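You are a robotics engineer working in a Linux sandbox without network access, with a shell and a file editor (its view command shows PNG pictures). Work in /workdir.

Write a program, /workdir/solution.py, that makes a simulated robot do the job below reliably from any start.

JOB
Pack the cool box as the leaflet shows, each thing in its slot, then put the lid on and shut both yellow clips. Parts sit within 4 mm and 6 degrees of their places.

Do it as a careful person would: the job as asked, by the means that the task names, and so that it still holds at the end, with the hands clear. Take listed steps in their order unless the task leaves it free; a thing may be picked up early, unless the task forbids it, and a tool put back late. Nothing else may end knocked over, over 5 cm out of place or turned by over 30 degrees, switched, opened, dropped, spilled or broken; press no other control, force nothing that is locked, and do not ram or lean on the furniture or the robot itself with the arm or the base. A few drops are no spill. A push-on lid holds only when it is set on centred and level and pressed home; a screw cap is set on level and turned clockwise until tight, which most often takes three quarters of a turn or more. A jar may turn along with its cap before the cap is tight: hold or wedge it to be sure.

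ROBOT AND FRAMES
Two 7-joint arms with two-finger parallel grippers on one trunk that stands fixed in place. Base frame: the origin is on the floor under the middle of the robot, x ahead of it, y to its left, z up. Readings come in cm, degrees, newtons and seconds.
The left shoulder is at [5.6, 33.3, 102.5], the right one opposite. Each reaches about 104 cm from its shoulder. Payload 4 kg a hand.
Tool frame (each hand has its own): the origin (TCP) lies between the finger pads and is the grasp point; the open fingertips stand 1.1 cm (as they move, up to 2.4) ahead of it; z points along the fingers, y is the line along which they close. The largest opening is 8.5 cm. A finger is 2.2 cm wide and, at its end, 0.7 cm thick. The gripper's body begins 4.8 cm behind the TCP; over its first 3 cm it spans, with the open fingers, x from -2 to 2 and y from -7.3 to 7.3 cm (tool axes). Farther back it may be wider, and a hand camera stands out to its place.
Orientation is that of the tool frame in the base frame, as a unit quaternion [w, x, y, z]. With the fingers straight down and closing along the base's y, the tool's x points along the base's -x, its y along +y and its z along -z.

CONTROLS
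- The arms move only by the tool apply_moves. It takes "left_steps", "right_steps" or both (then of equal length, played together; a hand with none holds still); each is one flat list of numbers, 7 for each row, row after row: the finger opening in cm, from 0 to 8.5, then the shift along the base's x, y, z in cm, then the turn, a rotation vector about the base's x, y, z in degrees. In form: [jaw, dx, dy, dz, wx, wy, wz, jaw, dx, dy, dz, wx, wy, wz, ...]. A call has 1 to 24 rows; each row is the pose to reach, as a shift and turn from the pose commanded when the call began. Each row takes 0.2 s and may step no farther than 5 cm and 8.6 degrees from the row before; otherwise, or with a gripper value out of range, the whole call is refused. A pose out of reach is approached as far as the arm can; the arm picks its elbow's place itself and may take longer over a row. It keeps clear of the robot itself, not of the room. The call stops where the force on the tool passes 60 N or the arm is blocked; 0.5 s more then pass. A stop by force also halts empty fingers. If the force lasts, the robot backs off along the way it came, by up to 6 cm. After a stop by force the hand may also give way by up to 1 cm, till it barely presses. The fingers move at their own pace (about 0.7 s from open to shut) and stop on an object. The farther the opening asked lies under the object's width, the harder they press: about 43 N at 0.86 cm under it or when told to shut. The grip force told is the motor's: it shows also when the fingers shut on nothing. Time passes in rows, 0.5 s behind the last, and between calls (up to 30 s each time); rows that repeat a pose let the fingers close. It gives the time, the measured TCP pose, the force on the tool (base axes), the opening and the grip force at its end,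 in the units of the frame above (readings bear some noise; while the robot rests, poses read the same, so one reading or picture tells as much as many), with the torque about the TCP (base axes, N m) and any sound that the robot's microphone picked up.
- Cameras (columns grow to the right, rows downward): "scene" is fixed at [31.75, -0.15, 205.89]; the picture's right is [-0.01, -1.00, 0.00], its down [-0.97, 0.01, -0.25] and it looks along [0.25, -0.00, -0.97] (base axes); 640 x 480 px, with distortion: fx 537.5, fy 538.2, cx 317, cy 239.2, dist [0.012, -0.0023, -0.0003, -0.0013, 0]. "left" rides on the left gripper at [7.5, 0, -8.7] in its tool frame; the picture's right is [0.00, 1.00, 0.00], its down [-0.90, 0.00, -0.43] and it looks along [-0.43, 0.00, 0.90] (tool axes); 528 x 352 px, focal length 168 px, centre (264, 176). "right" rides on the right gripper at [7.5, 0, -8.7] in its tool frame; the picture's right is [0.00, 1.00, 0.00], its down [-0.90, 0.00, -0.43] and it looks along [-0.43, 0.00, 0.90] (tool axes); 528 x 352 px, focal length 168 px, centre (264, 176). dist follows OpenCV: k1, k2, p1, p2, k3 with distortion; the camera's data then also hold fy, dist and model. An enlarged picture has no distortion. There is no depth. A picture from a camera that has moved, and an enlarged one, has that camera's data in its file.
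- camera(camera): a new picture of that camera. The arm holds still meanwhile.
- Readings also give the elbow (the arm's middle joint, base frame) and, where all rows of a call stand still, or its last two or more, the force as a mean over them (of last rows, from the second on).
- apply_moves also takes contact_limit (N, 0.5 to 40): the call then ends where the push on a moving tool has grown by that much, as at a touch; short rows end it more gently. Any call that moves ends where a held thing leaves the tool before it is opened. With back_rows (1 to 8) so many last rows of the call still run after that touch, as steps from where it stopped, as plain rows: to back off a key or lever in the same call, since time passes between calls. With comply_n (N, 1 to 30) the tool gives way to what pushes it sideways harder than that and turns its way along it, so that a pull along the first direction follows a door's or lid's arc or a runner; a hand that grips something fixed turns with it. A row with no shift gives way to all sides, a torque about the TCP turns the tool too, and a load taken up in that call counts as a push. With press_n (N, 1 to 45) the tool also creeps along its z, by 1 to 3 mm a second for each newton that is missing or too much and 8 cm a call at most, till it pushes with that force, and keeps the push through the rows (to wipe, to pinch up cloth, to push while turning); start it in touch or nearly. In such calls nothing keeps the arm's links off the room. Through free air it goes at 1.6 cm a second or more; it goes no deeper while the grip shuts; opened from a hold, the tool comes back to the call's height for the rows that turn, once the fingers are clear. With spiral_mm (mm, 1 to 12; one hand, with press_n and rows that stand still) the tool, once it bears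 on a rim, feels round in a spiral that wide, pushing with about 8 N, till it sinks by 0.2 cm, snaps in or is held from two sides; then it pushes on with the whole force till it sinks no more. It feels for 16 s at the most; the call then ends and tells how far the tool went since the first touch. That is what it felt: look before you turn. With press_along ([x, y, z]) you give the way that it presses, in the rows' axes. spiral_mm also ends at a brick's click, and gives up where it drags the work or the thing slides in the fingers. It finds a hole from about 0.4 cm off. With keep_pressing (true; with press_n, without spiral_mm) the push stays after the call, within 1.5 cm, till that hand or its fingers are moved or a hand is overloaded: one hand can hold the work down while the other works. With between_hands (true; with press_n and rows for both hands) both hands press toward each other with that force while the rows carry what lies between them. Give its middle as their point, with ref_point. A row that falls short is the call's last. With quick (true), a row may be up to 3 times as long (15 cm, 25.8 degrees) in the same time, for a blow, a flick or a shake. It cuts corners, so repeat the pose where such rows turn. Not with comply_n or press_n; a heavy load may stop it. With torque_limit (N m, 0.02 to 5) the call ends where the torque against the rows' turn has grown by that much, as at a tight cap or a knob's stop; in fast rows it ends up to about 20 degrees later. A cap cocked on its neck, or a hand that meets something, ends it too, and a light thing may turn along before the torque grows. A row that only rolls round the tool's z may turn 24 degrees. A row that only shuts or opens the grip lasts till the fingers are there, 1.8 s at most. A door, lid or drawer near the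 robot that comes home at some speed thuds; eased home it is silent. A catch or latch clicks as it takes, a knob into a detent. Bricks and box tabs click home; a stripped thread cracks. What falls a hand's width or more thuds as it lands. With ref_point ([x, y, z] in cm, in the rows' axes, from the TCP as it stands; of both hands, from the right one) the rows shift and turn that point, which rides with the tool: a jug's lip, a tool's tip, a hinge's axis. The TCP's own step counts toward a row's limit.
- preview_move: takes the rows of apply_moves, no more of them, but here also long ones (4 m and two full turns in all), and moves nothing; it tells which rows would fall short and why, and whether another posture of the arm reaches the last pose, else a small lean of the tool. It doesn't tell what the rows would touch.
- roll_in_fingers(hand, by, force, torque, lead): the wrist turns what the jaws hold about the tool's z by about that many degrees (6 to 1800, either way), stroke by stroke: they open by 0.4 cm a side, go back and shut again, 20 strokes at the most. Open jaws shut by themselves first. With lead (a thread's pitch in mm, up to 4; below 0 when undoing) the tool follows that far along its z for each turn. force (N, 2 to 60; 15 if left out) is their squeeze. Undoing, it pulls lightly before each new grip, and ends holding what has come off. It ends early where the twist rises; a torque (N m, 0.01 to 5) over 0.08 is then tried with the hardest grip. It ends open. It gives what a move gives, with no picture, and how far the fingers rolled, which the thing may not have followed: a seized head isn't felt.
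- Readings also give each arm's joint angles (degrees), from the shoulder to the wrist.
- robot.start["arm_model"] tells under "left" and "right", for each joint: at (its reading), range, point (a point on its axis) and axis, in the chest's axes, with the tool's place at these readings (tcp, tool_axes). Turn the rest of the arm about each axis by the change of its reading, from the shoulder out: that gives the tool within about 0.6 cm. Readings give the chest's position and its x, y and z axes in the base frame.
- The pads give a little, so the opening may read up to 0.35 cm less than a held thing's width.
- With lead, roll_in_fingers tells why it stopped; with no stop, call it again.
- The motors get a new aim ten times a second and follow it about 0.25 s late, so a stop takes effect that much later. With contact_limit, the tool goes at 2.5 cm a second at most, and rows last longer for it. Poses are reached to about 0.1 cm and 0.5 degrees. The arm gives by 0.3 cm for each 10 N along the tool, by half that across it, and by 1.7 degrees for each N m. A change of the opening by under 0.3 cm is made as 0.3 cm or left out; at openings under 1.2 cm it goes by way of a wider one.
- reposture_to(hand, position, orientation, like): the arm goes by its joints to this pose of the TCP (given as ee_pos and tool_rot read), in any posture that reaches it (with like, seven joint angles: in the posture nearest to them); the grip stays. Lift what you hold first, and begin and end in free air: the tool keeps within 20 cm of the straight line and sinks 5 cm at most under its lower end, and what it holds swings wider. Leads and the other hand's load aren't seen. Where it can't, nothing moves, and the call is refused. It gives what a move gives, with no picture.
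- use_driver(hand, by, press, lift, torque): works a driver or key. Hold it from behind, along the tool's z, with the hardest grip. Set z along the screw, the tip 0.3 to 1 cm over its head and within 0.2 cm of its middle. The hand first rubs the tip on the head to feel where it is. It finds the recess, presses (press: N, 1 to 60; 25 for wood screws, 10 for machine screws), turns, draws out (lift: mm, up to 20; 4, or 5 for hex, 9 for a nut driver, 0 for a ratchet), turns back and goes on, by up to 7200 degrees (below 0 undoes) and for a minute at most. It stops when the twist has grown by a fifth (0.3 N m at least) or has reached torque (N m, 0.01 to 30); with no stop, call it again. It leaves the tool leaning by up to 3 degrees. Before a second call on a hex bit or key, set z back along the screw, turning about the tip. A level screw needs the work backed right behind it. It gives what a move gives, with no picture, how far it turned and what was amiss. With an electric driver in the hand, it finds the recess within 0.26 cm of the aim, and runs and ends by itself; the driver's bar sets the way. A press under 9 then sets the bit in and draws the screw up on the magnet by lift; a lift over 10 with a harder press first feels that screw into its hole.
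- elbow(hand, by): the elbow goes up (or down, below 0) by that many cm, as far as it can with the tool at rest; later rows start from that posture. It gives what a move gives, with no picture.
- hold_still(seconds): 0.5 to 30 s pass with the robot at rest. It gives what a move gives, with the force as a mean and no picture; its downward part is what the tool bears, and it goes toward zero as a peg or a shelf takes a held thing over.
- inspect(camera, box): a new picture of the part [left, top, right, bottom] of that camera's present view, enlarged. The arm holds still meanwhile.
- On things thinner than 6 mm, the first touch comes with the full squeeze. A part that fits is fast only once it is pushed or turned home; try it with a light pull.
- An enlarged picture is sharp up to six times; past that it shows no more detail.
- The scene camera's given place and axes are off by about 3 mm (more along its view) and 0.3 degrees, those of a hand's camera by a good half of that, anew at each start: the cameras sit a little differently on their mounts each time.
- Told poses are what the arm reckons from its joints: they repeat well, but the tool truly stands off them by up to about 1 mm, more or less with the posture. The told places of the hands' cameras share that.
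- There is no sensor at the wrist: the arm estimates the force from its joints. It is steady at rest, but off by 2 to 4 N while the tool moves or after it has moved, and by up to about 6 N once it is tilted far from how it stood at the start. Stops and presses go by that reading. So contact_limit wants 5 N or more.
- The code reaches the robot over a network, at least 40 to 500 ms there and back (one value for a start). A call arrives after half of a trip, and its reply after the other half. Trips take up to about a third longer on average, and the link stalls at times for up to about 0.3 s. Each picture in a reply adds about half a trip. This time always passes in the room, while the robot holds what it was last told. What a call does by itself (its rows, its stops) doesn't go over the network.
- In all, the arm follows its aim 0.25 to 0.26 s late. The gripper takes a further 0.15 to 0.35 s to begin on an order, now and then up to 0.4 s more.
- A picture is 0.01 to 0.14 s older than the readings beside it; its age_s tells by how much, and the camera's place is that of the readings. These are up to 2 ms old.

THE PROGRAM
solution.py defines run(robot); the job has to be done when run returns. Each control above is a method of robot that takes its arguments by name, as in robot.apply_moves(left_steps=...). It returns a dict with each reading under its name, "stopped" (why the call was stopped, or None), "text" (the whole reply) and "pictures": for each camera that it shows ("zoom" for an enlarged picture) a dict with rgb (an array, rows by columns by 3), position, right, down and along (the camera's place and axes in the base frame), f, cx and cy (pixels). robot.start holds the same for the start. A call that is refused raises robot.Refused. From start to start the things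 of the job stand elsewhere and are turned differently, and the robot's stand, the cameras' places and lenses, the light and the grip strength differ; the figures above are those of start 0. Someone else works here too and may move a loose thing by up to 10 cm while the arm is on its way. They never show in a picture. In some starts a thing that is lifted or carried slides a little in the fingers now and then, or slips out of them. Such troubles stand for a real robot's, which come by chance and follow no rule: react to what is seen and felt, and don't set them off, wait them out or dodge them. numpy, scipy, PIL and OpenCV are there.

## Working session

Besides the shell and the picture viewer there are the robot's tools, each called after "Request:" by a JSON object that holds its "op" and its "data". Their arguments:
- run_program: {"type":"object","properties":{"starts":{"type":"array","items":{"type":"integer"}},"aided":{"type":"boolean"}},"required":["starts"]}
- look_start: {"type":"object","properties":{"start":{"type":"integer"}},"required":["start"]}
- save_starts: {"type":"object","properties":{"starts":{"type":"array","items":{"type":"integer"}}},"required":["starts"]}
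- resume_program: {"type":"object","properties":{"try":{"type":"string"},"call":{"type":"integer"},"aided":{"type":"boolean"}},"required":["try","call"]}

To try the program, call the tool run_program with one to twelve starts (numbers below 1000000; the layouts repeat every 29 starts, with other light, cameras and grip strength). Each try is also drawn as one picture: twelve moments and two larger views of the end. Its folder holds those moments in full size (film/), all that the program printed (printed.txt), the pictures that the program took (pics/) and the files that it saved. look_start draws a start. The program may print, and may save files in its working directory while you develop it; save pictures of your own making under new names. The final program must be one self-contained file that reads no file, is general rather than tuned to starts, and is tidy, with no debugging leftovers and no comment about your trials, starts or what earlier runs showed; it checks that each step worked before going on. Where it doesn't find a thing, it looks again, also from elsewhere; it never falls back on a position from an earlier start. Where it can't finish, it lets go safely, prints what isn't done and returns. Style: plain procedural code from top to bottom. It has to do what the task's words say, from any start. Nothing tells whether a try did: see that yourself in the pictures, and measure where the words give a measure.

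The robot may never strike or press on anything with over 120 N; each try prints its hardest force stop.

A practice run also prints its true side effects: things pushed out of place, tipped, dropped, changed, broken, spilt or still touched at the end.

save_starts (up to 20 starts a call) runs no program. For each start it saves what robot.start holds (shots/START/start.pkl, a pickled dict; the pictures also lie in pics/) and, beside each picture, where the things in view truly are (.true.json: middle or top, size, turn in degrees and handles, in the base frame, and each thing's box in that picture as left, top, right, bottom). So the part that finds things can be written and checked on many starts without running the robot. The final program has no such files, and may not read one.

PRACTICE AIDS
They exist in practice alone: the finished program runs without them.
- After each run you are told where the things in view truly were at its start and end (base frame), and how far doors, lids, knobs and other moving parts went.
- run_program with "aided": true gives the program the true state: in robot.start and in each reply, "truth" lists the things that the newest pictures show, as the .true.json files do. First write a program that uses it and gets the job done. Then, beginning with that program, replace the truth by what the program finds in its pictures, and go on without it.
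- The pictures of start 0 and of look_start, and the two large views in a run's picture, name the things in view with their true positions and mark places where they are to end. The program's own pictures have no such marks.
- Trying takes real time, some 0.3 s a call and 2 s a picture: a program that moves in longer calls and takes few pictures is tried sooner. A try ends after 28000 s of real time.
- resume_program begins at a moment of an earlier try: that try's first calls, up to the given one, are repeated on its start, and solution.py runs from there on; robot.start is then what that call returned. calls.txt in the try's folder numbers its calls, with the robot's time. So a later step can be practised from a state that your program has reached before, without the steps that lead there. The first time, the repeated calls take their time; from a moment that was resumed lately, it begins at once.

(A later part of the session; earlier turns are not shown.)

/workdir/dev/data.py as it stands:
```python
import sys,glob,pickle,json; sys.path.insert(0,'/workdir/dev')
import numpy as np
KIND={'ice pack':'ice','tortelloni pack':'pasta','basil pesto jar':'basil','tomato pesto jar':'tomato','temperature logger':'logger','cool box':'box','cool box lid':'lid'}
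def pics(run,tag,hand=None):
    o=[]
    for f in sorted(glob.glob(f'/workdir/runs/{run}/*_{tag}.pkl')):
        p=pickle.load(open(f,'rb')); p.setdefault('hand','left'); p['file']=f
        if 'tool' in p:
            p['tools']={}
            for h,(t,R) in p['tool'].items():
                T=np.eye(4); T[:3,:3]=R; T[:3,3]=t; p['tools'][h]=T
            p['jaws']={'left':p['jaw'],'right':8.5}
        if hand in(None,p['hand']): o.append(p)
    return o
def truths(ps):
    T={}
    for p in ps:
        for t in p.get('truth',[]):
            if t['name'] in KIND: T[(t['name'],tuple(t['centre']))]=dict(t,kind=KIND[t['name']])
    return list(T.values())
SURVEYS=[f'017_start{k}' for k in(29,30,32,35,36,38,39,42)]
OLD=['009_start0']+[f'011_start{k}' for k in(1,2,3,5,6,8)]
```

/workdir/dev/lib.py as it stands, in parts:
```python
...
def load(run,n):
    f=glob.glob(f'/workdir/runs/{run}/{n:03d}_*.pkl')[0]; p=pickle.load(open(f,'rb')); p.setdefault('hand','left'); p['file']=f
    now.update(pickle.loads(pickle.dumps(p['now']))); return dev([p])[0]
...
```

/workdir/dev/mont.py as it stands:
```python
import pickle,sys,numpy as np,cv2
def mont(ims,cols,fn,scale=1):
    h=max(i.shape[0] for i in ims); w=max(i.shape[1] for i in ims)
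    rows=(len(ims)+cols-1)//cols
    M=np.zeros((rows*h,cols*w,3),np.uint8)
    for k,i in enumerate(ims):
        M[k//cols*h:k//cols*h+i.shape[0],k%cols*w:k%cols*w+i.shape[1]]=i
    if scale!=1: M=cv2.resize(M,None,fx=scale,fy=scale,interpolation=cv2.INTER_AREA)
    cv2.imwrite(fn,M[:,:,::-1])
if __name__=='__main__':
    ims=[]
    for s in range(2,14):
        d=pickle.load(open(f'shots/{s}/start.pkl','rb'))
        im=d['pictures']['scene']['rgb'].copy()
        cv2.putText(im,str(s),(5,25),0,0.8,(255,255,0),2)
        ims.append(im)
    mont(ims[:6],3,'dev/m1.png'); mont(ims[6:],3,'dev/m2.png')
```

```bash
cd /workdir; for s in 116 176; do echo == $s; awk '/DONE pack slot 7/,/DONE pack slot 9/' runs/027_start$s/log.txt | grep -v "survey\|follow\|  move" | cut -c1-190; done
```

```text
== 116
[542/74] DONE pack slot 7 (ice pack)
[551/77] grip pasta -0.9 0.05 [75.3 28.8 79.5] -1 30 [-0.2  0. ]
[558/78]   hover pasta 0.80 err [0.4 1.9 0. ] yaw 0.1 tilt 0.0/90
[566/79]   around pasta 0.88 err [-0.2  1.8  0. ] yaw 0.6 tilt 0.0/90
[568/80]   grip pasta 0.66 err [0.1 1.9 1. ] yaw -2.3 tilt 0.1/90 5.24 9.7 [ 2.6  0.  -1.   0.   1.2  0.4] [-1.2  1.7  0.7  0.   0.1  0. ]
[578/81]   held pasta 1.00 err [-0.2  2.2 -0.7] yaw 1.7 tilt 0.2/90 [-0.2 -0.2 -7.5  0.  -0.5 -0.4] 5.24
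[590/82]   held pasta 0.94 err [-1.   2.5 -1.1] yaw 0.9 tilt 0.1/90 [-0.1  0.1 -7.4 -0.  -0.6 -0.5] 5.24
[598/82] down [0 0] [ 0.01 -0.03 -0.11] [4.6, 0.2, 0.0] [-0.16, 0.27, -0.09]
[608/83]   seated pasta 0.68 err [0.2 1.9 1.2] yaw -30.9 tilt 0.0/90 [ 0.2 -0.6  1.2]
[608/83] DONE pack slot 8 (tortelloni pack)
[616/86] grip pasta -0.96 0.0 [78.  37.5 79.5] -3 35 [-0.4  0. ]
[623/87]   hover pasta 0.89 err [-0.1  2.   0. ] yaw -0.4 tilt 0.0/90
[629/88]   around pasta 0.80 err [-0.2  1.4  0. ] yaw -0.5 tilt 0.0/90
[631/89]   grip pasta 0.87 err [0.2 1.1 0.7] yaw -2.4 tilt 0.5/90 5.24 10.7 [ 2.9  0.  -4.6 -0.   1.1  0.6] [ 0.2  1.5  0.3  0.  -0.2  0. ]
[644/90]   held pasta 0.77 err [0.8 1.4 0.5] yaw -14.9 tilt 0.2/90 [-0.4 -0.3 -5.4  0.  -0.5 -0.3] 5.2
[652/91]   held pasta 0.86 err [0.2 2.2 1.1] yaw -15.9 tilt 0.2/90 [-0.1 -0.3 -5.4  0.  -0.3 -0.4] 5.2
[658/91] down [0 0] [ 0.1  -0.01  2.87] [0.4, 1.8, -4.1] [-0.17, 0.16, -0.21]
[665/91] down [-0.2  0. ] [-0.08  0.02  5.18] [1.7, 0.3, -4.3] [-0.02, 0.31, 0.04]
[665/92]   jam pasta 0.00 err [-2.8  2.   1.8] yaw 10.0 tilt 0.5/89
[670/92] down [-0.15  0.16] [-0.05  0.07  4.08] [3.6, -1.9, -1.1] [0.04, 0.16, 0.26]
[670/93]   jam pasta 0.00 err [-2.3  1.5  1.8] yaw 1.0 tilt 0.2/90
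[677/93] down [-0.15 -0.16] [ 0.   -0.14  3.38] [2.7, 0.5, -2.0] [-0.11, 0.08, 0.02]
[677/94]   jam pasta 0.00 err [-7.4  2.6  1.8] yaw 0.1 tilt 0.6/90
[688/95]   held pasta 0.59 err [-6.2  1.9  7.6] yaw 3.0 tilt 0.3/90 [ 0.1 -1.1  1.1  0.1 -0.  -0.1] 5.2
[699/96]   held pasta 0.39 err [-20.7   2.9   5.2] yaw 0.2 tilt 0.3/90 [-0.   0.5  5.5  0.  -0.  -0.2] 5.24
[704/96] down [0 0] [-0.09 -0.15  4.11] [-1.4, -0.2, -0.1] [-0.03, 0.32, -0.1]
[711/96] down [-0.2  0. ] [-0.24 -0.04  4.01] [0.5, -1.6, -2.3] [0.19, 0.34, 0.21]
[711/97]   jam pasta 0.00 err [-25.5   1.8   3.1] yaw -0.8 tilt 0.4/90
[718/97] down [-0.15  0.16] [-0.17  0.16  4.06] [-0.5, -0.6, -1.9] [0.07, 0.23, 0.17]
[718/98]   jam pasta 0.00 err [-25.6   2.6   2.6] yaw 0.2 tilt 0.4/90
[725/98] down [-0.15 -0.16] [-0.17 -0.22  4.04] [1.4, -1.0, -0.5] [0.13, 0.54, 0.07]
[725/99]   jam pasta 0.00 err [-26.2   1.8   3.4] yaw -0.8 tilt 0.4/90
[732/99] down [-0.4  0. ] [-0.37  0.05  4.02] [1.2, 1.2, -1.3] [-0.08, 0.27, -0.07]
[732/100]   jam pasta 0.00 err [-24.7   1.9   3.2] yaw -0.1 tilt 0.3/90
[739/100] down [-0.25  0.3 ] [-0.3   0.32  4.09] [2.7, 0.4, -0.6] [-0.32, 0.67, -0.24]
[739/101]   jam pasta 0.00 err [-24.6   2.7   3.9] yaw 2.5 tilt 0.5/89
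[745/101] down [-0.25 -0.3 ] [-0.33 -0.34  4.08] [-0.8, -0.7, -2.2] [0.2, 0.25, 0.07]
[745/102]   jam pasta 0.00 err [-25.    1.9   3.8] yaw -0.1 tilt 0.3/90
[752/102] TROUBLE the tortelloni pack does not go into its slot
[781/104]   seated pasta 0.00 err [  0.1 111.4  -0. ] yaw -31.8 tilt 0.0/90 [0. 0. 0.]
[783/105]   seated pasta 0.00 err [  0.7 110.9  -0. ] yaw -31.8 tilt 0.0/90 [0. 0. 0.]
[790/108] grip pasta -0.96 0.0 [85.  37.1 79.5] -3 35 [-0.4  0. ]
[797/109]   hover pasta 0.91 err [0.4 1.1 0. ] yaw -0.4 tilt 0.0/90
[805/110]   around pasta 0.87 err [-0.4  1.   0. ] yaw -0.5 tilt 0.0/90
[807/111]   grip pasta 0.84 err [-1.   1.4  0.2] yaw 15.7 tilt 0.3/90 5.24 10.7 [ 2.2  0.  -2.  -0.  -0.5  0.5] [-2.   1.4 -1.1  0.   0.2  0. ]
[820/112]   held pasta 0.75 err [-0.7  2.5  0.8] yaw 14.1 tilt 0.3/90 [ 0.3 -0.5 -0.5  0.   0.4 -0.2] 5.2
[831/113]   held pasta 0.79 err [-1.6  2.1  1.5] yaw -6.9 tilt 0.4/90 [ 0.1  0.3 -3.7 -0.  -0.1 -0.1] 5.2
[840/113] down [0 0] [ 0.12 -0.07  0.11] [1.6, -0.7, 8.7] [0.03, 0.13, -0.1]
[848/114]   seated pasta 0.72 err [-0.5  2.2  2.3] yaw 0.1 tilt 0.0/90 [-0.  -0.5  2.3]
[848/114] DONE pack slot 9 (tortelloni pack)
== 176
[564/65] DONE pack slot 7 (ice pack)
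[573/68] grip pasta -0.93 0.0 [81.4 29.4 79.5] 3 35 [-0.4  0. ]
[581/69]   hover pasta 0.70 err [1.  1.5 0. ] yaw -0.8 tilt 0.0/90
[592/70]   around pasta 0.77 err [0.9 1.8 0. ] yaw -0.2 tilt 0.0/90
[595/71]   grip pasta 0.78 err [0.8 1.9 0.2] yaw 1.3 tilt 0.2/90 5.25 8.7 [ 1.   0.  -1.3 -0.   0.1  0.4] [-0.7  1.6 -0.   0.   0.   0. ]
[608/72]   held pasta 0.82 err [0.5 2.5 0.2] yaw -6.2 tilt 0.3/90 [ 0.2 -0.9 -1.2  0.1  0.  -0.5] 5.25
[619/73]   held pasta 0.80 err [ 0.5  2.6 -0.4] yaw -9.3 tilt 0.3/90 [ 0.2 -0.7 -3.5  0.  -0.1 -0.8] 5.25
[625/73] down [0 0] [0.06 0.   3.91] [3.7, 3.0, -1.1] [-0.35, 0.2, -0.18]
[634/73] down [-0.2  0. ] [-0.05  0.1   4.23] [2.2, 1.0, -0.3] [-0.4, 0.42, 0.05]
[634/74]   jam pasta 0.00 err [-2.   2.3  3.3] yaw -0.2 tilt 0.1/90
[644/74] down [-0.15  0.16] [-0.06  0.2   4.23] [5.3, 1.5, -1.4] [-0.28, 0.48, 0.02]
[644/75]   jam pasta 0.00 err [-2.3  1.2  3.3] yaw -7.1 tilt 0.3/90
[653/75] down [-0.15 -0.16] [-0.05 -0.05  4.16] [4.3, 3.6, -2.2] [-0.33, 0.2, 0.0]
[653/76]   jam pasta 0.00 err [-0.9  1.7  2.6] yaw -10.0 tilt 0.5/90
[668/77]   held pasta 0.85 err [-2.2  2.3  1.9] yaw 4.0 tilt 0.2/90 [ 0.  -0.5 -4.8 -0.  -0.2 -1. ] 5.25
[679/78]   held pasta 0.76 err [-1.9  1.6  2.3] yaw -1.0 tilt 0.1/90 [ 0.4 -1.3 -4.4  0.1  0.2 -0.2] 5.25
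[685/78] down [0 0] [0.02 0.1  4.12] [3.3, 3.7, -2.9] [-0.5, 0.32, -0.32]
[694/78] down [-0.2  0. ] [0.01 0.04 2.72] [0.5, 2.3, -6.0] [-0.4, -0.12, 0.01]
[694/79]   jam pasta 0.00 err [0.1 1.8 2.2] yaw -44.2 tilt 0.3/90
[703/79] down [-0.15  0.16] [-0.1   0.08  2.88] [5.6, 1.1, -5.6] [-0.16, 0.12, -0.14]
[703/80]   jam pasta 0.00 err [-1.9  2.2  2.8] yaw 8.0 tilt 0.2/90
[711/80] down [-0.15 -0.16] [ 0.05 -0.11  3.25] [2.7, 1.8, -4.6] [-0.33, -0.02, 0.01]
[711/81]   jam pasta 0.00 err [-8.4  1.8  1.5] yaw -2.4 tilt 0.5/91
[719/81] down [-0.4  0. ] [-0.15  0.01  3.59] [6.0, 2.5, -3.5] [-0.41, 0.6, -0.11]
[719/82]   jam pasta 0.00 err [-7.4  1.8  1.9] yaw 0.8 tilt 0.1/90
[729/82] down [-0.25  0.3 ] [-0.08  0.39  3.34] [4.8, 0.6, -1.4] [-0.28, 0.61, -0.02]
[729/83]   jam pasta 0.00 err [-9.   1.7  2.4] yaw -0.1 tilt 0.3/90
[739/83] down [-0.25 -0.3 ] [-0.12 -0.29  3.7 ] [3.7, 4.7, -0.5] [-0.2, 0.57, -0.11]
[739/84]   jam pasta 0.00 err [-8.  1.  4.] yaw -8.8 tilt 0.2/92
[746/84] TROUBLE the tortelloni pack does not go into its slot
[781/86]   seated pasta 0.00 err [-220.8 -345.4   18. ] yaw 0.9 tilt 0.0/90 [-0.  0.  0.]
[783/87]   seated pasta 0.00 err [-220.5 -345.2   18. ] yaw 0.9 tilt 0.0/90 [0. 0. 0.]
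[793/90] grip pasta -0.93 0.0 [81.4 29.2 79.5] 3 35 [-0.4  0. ]
[802/91]   hover pasta 0.79 err [1.3 1.8 0. ] yaw -0.7 tilt 0.0/90
[812/92]   around pasta 0.73 err [1.3 1.3 0. ] yaw -0.1 tilt 0.0/90
[814/93]   grip pasta 0.84 err [0.5 2.2 0.8] yaw -5.7 tilt 0.1/90 5.27 9.1 [ 1.2  0.  -2.9 -0.  -0.9  0.8] [-0.1  1.   1.4  0.   0.1  0. ]
[818/93] TROUBLE the tortelloni pack slipped out of the fingers
[827/95]   seated pasta 0.00 err [-222.  -346.2   18. ] yaw 1.9 tilt 0.0/90 [-0.  0.  0.]
[829/96]   seated pasta 0.00 err [-221.5 -346.4   18. ] yaw 1.9 tilt 0.0/90 [ 0. -0.  0.]
[839/99] grip pasta -0.93 0.0 [81.4 29.3 79.5] 3 35 [-0.4  0. ]
[847/100]   hover pasta 0.72 err [0.5 1.8 0. ] yaw -0.3 tilt 0.0/90
[856/101]   around pasta 0.67 err [0.7 2.  0. ] yaw 0.2 tilt 0.0/90
[859/102]   grip pasta 0.76 err [1.  2.6 1.2] yaw 9.7 tilt 0.5/90 5.25 8.8 [ 0.2  0.  -1.9  0.  -0.2  0.4] [1.1 1.5 0.7 0.  0.2 0. ]
[873/103]   held pasta 0.86 err [1.5 2.  1.6] yaw -9.3 tilt 0.1/90 [ 0.4 -0.6 -1.8  0.   0.  -0.2] 5.25
[884/104]   held pasta 0.78 err [1.  1.3 1. ] yaw -10.3 tilt 0.1/90 [ 0.2 -0.2 -0.7 -0.  -0.2 -0.4] 5.25
[895/104] down [0 0] [-0.08 -0.05 -0.19] [2.1, 4.9, 6.3] [-0.21, 0.09, -0.22]
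[905/105]   seated pasta 0.62 err [0.8 0.5 0.7] yaw -30.1 tilt 0.0/90 [ 0.7 -1.   0.7]
[905/105] DONE pack slot 8 (tortelloni pack)
[914/108] grip pasta -0.94 0.0 [75.3 38.1 79.5] 5 35 [-0.4  0. ]
[923/109]   hover pasta 0.78 err [0.4 0.8 0. ] yaw -0.1 tilt 0.0/90
[931/110]   around pasta 0.74 err [-0.4  1.3  0. ] yaw -0.3 tilt 0.0/90
[934/111]   grip pasta 0.86 err [-0.6  1.6  0.8] yaw -2.2 tilt 0.0/90 5.25 8.7 [ 1.8  0.  -3.   0.  -1.5  0.3] [-0.4  1.  -0.   0.  -0.4  0. ]
[947/112]   held pasta 0.80 err [0.2 1.3 0.6] yaw 8.8 tilt 0.2/90 [ 0.2 -0.4 -7.2  0.   0.3 -0.4] 5.25
[960/113]   held pasta 0.80 err [0.3 1.3 1. ] yaw -1.4 tilt 0.0/90 [ 0.2 -0.4 -6.6  0.  -0.1 -0.3] 5.25
[969/113] down [0 0] [ 0.07 -0.01  0.02] [4.5, 4.5, 7.4] [-0.57, 0.2, -0.14]
[979/114]   seated pasta 0.82 err [-4.5 -0.5 10.7] yaw -3.1 tilt 0.0/90 [-3.4 -1.7 10.7]
[979/114] DONE pack slot 9 (tortelloni pack)
```

```bash
cd /workdir/dev; awk '/DONE pack slot 2/,/DONE pack slot 3/' ../runs/027_start181/log.txt | grep -v survey | tail -12 | cut -c1-200; awk '/DONE pack slot 8/,/TROUBLE/' ../runs/027_start116/log.txt | grep  "follow\|  move" | cut -c1-220; cat > t_v.py <<'E'
from lib import *
run=sys.argv[1]; ims=[]
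for n in map(int,sys.argv[2:]):
    p=load(run,n); im=p['src']['rgb'].copy(); cv2.putText(im,str(n),(5,20),0,0.7,(255,0,255),2); ims.append(im)
mont(ims,3,'m1.png')
E
python t_v.py 027_start116 89 90 91 92 93 94 95 96 97
```

```text
[212/27]   seated basil 0.00 err [-39. 139.  -0.] yaw -24.5 tilt 0.0/0 [0. 0. 0.]
[220/30] grip basil -1.0 0.0 [57.9 27.  78. ] -25 45 [-1.1  0. ]
[232/31]   hover basil 0.99 err [-0.7  2.5  0. ] yaw -44.0 tilt 0.0/0
[242/32]   around basil 0.84 err [-0.9  2.3  0. ] yaw -44.0 tilt 0.0/0
[245/33]   grip basil 0.85 err [-0.9  2.4  0.4] yaw -43.6 tilt 0.1/0 5.15 32.1 [ 0.3  0.  -0.5  0.  -0.   0. ] [0.1 2.6 0.6 0.  0.  0. ]
[255/34]   held basil 0.97 err [-1.1  2.2  0.1] yaw -44.0 tilt 0.4/0 [-0.  -0.2 -0.3 -0.  -0.1  0. ] 5.15
[255/34]   follow box 1.00 err [0.5 3.1 0. ] yaw -0.5 tilt 0.0/0
[266/35]   held basil 0.97 err [-1.3  2.9  1. ] yaw -44.6 tilt 0.1/0 [-0.   0.1 -0.7 -0.  -0.1 -0. ] 5.15
[275/35] down [0 0] [ 0.05 -0.    0.05] [-3.8, 2.8, 6.7] [-0.41, -0.14, -0.38]
[284/36]   follow box 1.00 err [-0.2  3.2  0. ] yaw -0.5 tilt 0.0/0
[284/36]   seated basil 0.94 err [-2.8  1.6  6.4] yaw -43.5 tilt 0.0/0 [-0.6 -1.   6.4]
[284/36] DONE pack slot 3 (basil pesto jar)
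[644/90]   follow box 0.97 err [0.6 3.2 0. ] yaw -0.0 tilt 0.0/0
[658/91]    move left [-0.   0.  -5.7  0.1  0.1  0.1] {'contact_limit': 8} stopped in row 11 (left hand): the force on the tool changed by as muc [] [67.25, 1.13, 89.64] [40.7, 41.1, 12.8, 87.2, 13.3, 20.4, -34.7]
[665/91]    move left [-0.1 -0.1 -5.7  0.3  0.2  0. ] {'contact_limit': 8} stopped in row 5 (left hand): the force on the tool changed by as much [] [67.07, 1.21, 91.96] [40.3, 38.9, 12.0, 86.4, 13.0, 23.2, -33.6]
[670/92]    move left [-0.  -0.  -5.5 -0.  -0.1 -0.1] {'contact_limit': 8} stopped in row 8 (left hand): the force on the tool changed by as much [] [67.11, 1.22, 90.85] [40.7, 39.9, 12.7, 87.0, 13.2, 21.9, -34.1]
[677/93]    move left [-0.  -0.  -5.5 -0.1  0.4  0. ] {'contact_limit': 8} stopped in row 10 (left hand): the force on the tool changed by as muc [] [67.08, 0.99, 90.15] [42.0, 40.6, 14.0, 87.5, 13.5, 20.6, -35.2]
[688/95]   follow box 0.98 err [0.9 3.3 0. ] yaw 0.1 tilt 0.0/0
[704/96]    move left [ 0.   0.  -5.6  0.2 -0.1 -0.2] {'contact_limit': 8} stopped in row 8 (left hand): the force on the tool changed by as much [] [67.05, 1.02, 90.34] [41.2, 40.4, 13.2, 87.3, 12.8, 20.9, -34.5]
[711/96]    move left [ 0.1  0.1 -5.6  0.1 -0.  -0.1] {'contact_limit': 8} stopped in row 9 (left hand): the force on the tool changed by as much [] [66.91, 1.13, 90.24] [41.9, 40.3, 14.0, 87.7, 13.0, 20.7, -34.8]
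[718/97]    move left [ 0.1  0.  -5.7 -0.2 -0.2  0. ] {'contact_limit': 8} stopped in row 8 (left hand): the force on the tool changed by as much [] [67.02, 1.28, 90.29] [41.8, 40.4, 13.9, 87.4, 12.9, 21.3, -34.5]
[725/98]    move left [ 0.1  0.1 -5.6 -0.1 -0.  -0. ] {'contact_limit': 8} stopped in row 8 (left hand): the force on the tool changed by as much [] [66.94, 0.94, 90.27] [42.1, 40.5, 14.1, 87.3, 12.7, 21.1, -34.7]
[732/99]    move left [ 0.   0.  -5.6 -0.2  0.   0.3] {'contact_limit': 8} stopped in row 8 (left hand): the force on the tool changed by as much [] [66.82, 1.21, 90.25] [41.7, 40.3, 13.7, 87.6, 12.7, 21.1, -34.1]
[739/100]    move left [-0.   0.  -5.6  0.1 -0.  -0.1] {'contact_limit': 8} stopped in row 8 (left hand): the force on the tool changed by as much [] [66.92, 1.52, 90.32] [41.4, 40.0, 13.8, 88.0, 12.4, 20.7, -34.2]
[745/101]    move left [ 0.   0.  -5.6 -0.1  0.2  0.3] {'contact_limit': 8} stopped in row 8 (left hand): the force on the tool changed by as much [] [66.76, 0.84, 90.31] [42.3, 40.3, 14.2, 87.5, 12.5, 21.0, -34.4]
```

View /workdir/dev/m1.png

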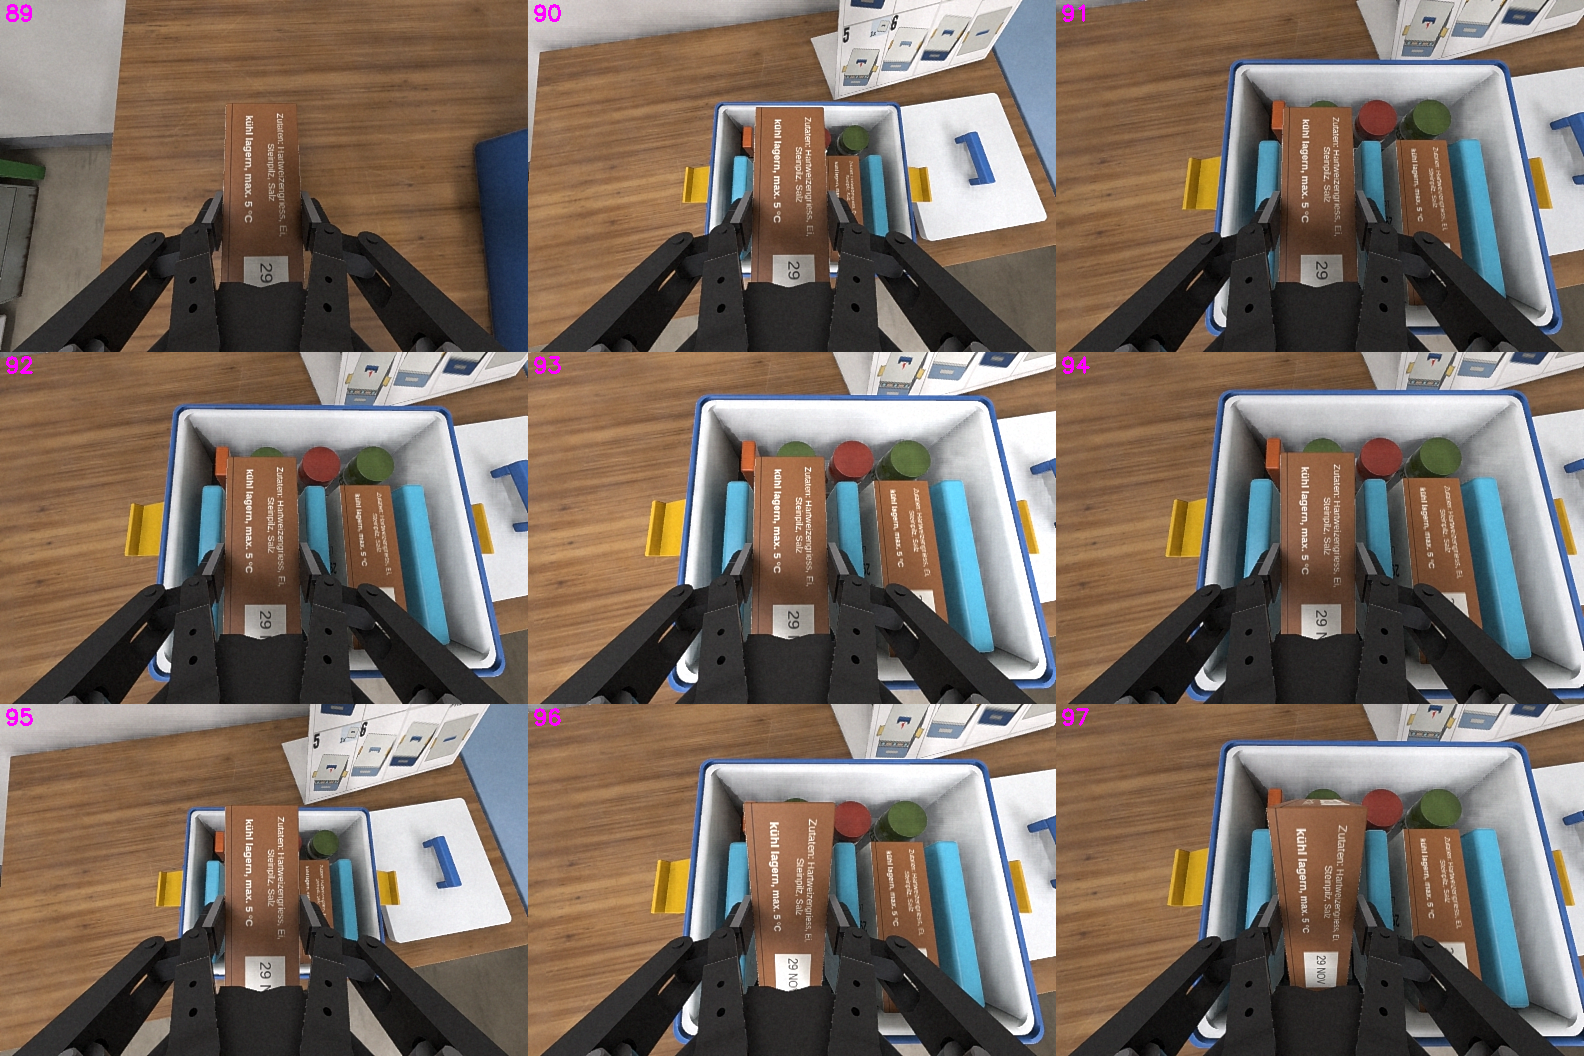

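```bash
cd /workdir/dev; python t_v.py 027_start176 71 73 74 75 76 78 79 80 81 82 83 84; awk '/DONE pack slot 7/,/TROUBLE/' ../runs/027_start176/log.txt | grep  "follow\|  move" | cut -c1-220; cat t_jam2.py | head -40
```

```text
[608/72]   follow box 1.00 err [ 1.4 -0.   0. ] yaw -0.1 tilt 0.0/0
[625/73]    move left [ 0.   0.  -5.7 -0.1 -0.1  0.2] {'contact_limit': 8} stopped in row 8 (left hand): the force on the tool changed by as much [] [61.61, -7.06, 90.52] [60.0, 45.5, 23.1, 78.4, 17.6, 36.5, -63.0]
[634/73]    move left [-0.1 -0.  -5.6  0.3  0.   0.2] {'contact_limit': 8} stopped in row 8 (left hand): the force on the tool changed by as much [] [61.5, -6.95, 90.84] [59.9, 45.0, 23.0, 78.8, 17.6, 36.4, -62.6]
[644/74]    move left [-0.  -0.1 -5.6 -0.4  0.  -0.4] {'contact_limit': 8} stopped in row 8 (left hand): the force on the tool changed by as much [] [61.48, -6.9, 90.84] [60.0, 45.1, 23.0, 78.5, 17.6, 37.0, -62.5]
[653/75]    move left [ 0.  -0.  -5.6  0.1 -0.1 -0.1] {'contact_limit': 8} stopped in row 8 (left hand): the force on the tool changed by as much [] [61.51, -7.16, 90.77] [60.1, 45.5, 23.1, 77.8, 17.5, 37.5, -62.5]
[668/77]   follow box 0.98 err [1.  0.1 0. ] yaw -0.1 tilt 0.0/0
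[685/78]    move left [-0.1 -0.  -5.6 -0.1  0.  -0.1] {'contact_limit': 8} stopped in row 8 (left hand): the force on the tool changed by as much [] [61.52, -6.95, 90.82] [59.9, 45.1, 23.0, 78.5, 17.4, 36.7, -62.5]
[694/78]    move left [-0.1 -0.  -5.7 -0.1  0.  -0.1] {'contact_limit': 8} stopped in row 11 (left hand): the force on the tool changed by as muc [] [61.49, -6.99, 89.42] [60.3, 46.1, 23.5, 79.8, 17.6, 34.4, -63.5]
[703/79]    move left [-0.  -0.  -5.6 -0.2 -0.1  0.1] {'contact_limit': 8} stopped in row 10 (left hand): the force on the tool changed by as muc [] [61.43, -6.97, 89.58] [60.0, 45.9, 23.2, 79.3, 17.2, 35.2, -63.0]
[711/80]    move left [ 0.  -0.  -5.6 -0.2  0.  -0.1] {'contact_limit': 8} stopped in row 10 (left hand): the force on the tool changed by as muc [] [61.52, -7.16, 89.95] [60.7, 45.9, 23.9, 79.4, 17.6, 34.9, -63.3]
[719/81]    move left [-0.   0.  -5.6 -0.3 -0.3 -0. ] {'contact_limit': 8} stopped in row 9 (left hand): the force on the tool changed by as much [] [61.35, -7.05, 90.29] [60.5, 45.5, 23.6, 79.2, 17.3, 35.7, -62.9]
[729/82]    move left [ 0.  -0.  -5.5  0.4 -0.2  0. ] {'contact_limit': 8} stopped in row 9 (left hand): the force on the tool changed by as much [] [61.41, -6.64, 90.04] [59.9, 45.2, 23.4, 80.0, 17.0, 34.9, -62.4]
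[739/83]    move left [-0.  -0.  -5.6  0.3  0.2 -0.2] {'contact_limit': 8} stopped in row 9 (left hand): the force on the tool changed by as much [] [61.4, -7.33, 90.4] [60.5, 45.7, 23.6, 78.5, 16.8, 36.3, -62.9]
from lib import *
D=pickle.load(open('/tmp/jam.pkl','rb'))
ims=[]
for r,n,tag,p,nw,t in D:
    now.update(nw); h=now['held']['left']
    if tag=='grip': g=h['pose']
    seen,s=fit_held('left',p,g)
    T=tool_pose('left'); X=T@seen; G=T@g
    true=upright(0,0,0,-heading_of(G))[:3,:3]@(np.array(t['centre'])-G[:3,3])*10
    if tag=='grip': t0=true; f0=seen
    print(r[9:],n,tag,f'{s:.2f}','abs',v6(inverse(g)@seen)[[0,2,4]],'diff',v6(inverse(f0)@seen)[[0,2,4]],'true',(true-t0).round(1)[[0,2]],t['tilt'])
    if tag=='jam' and len(ims)<6 and n%2: ims.append(cv2.resize(draw(p,'pasta',X),(792,528)))
mont(ims,2,'m1.png')
```

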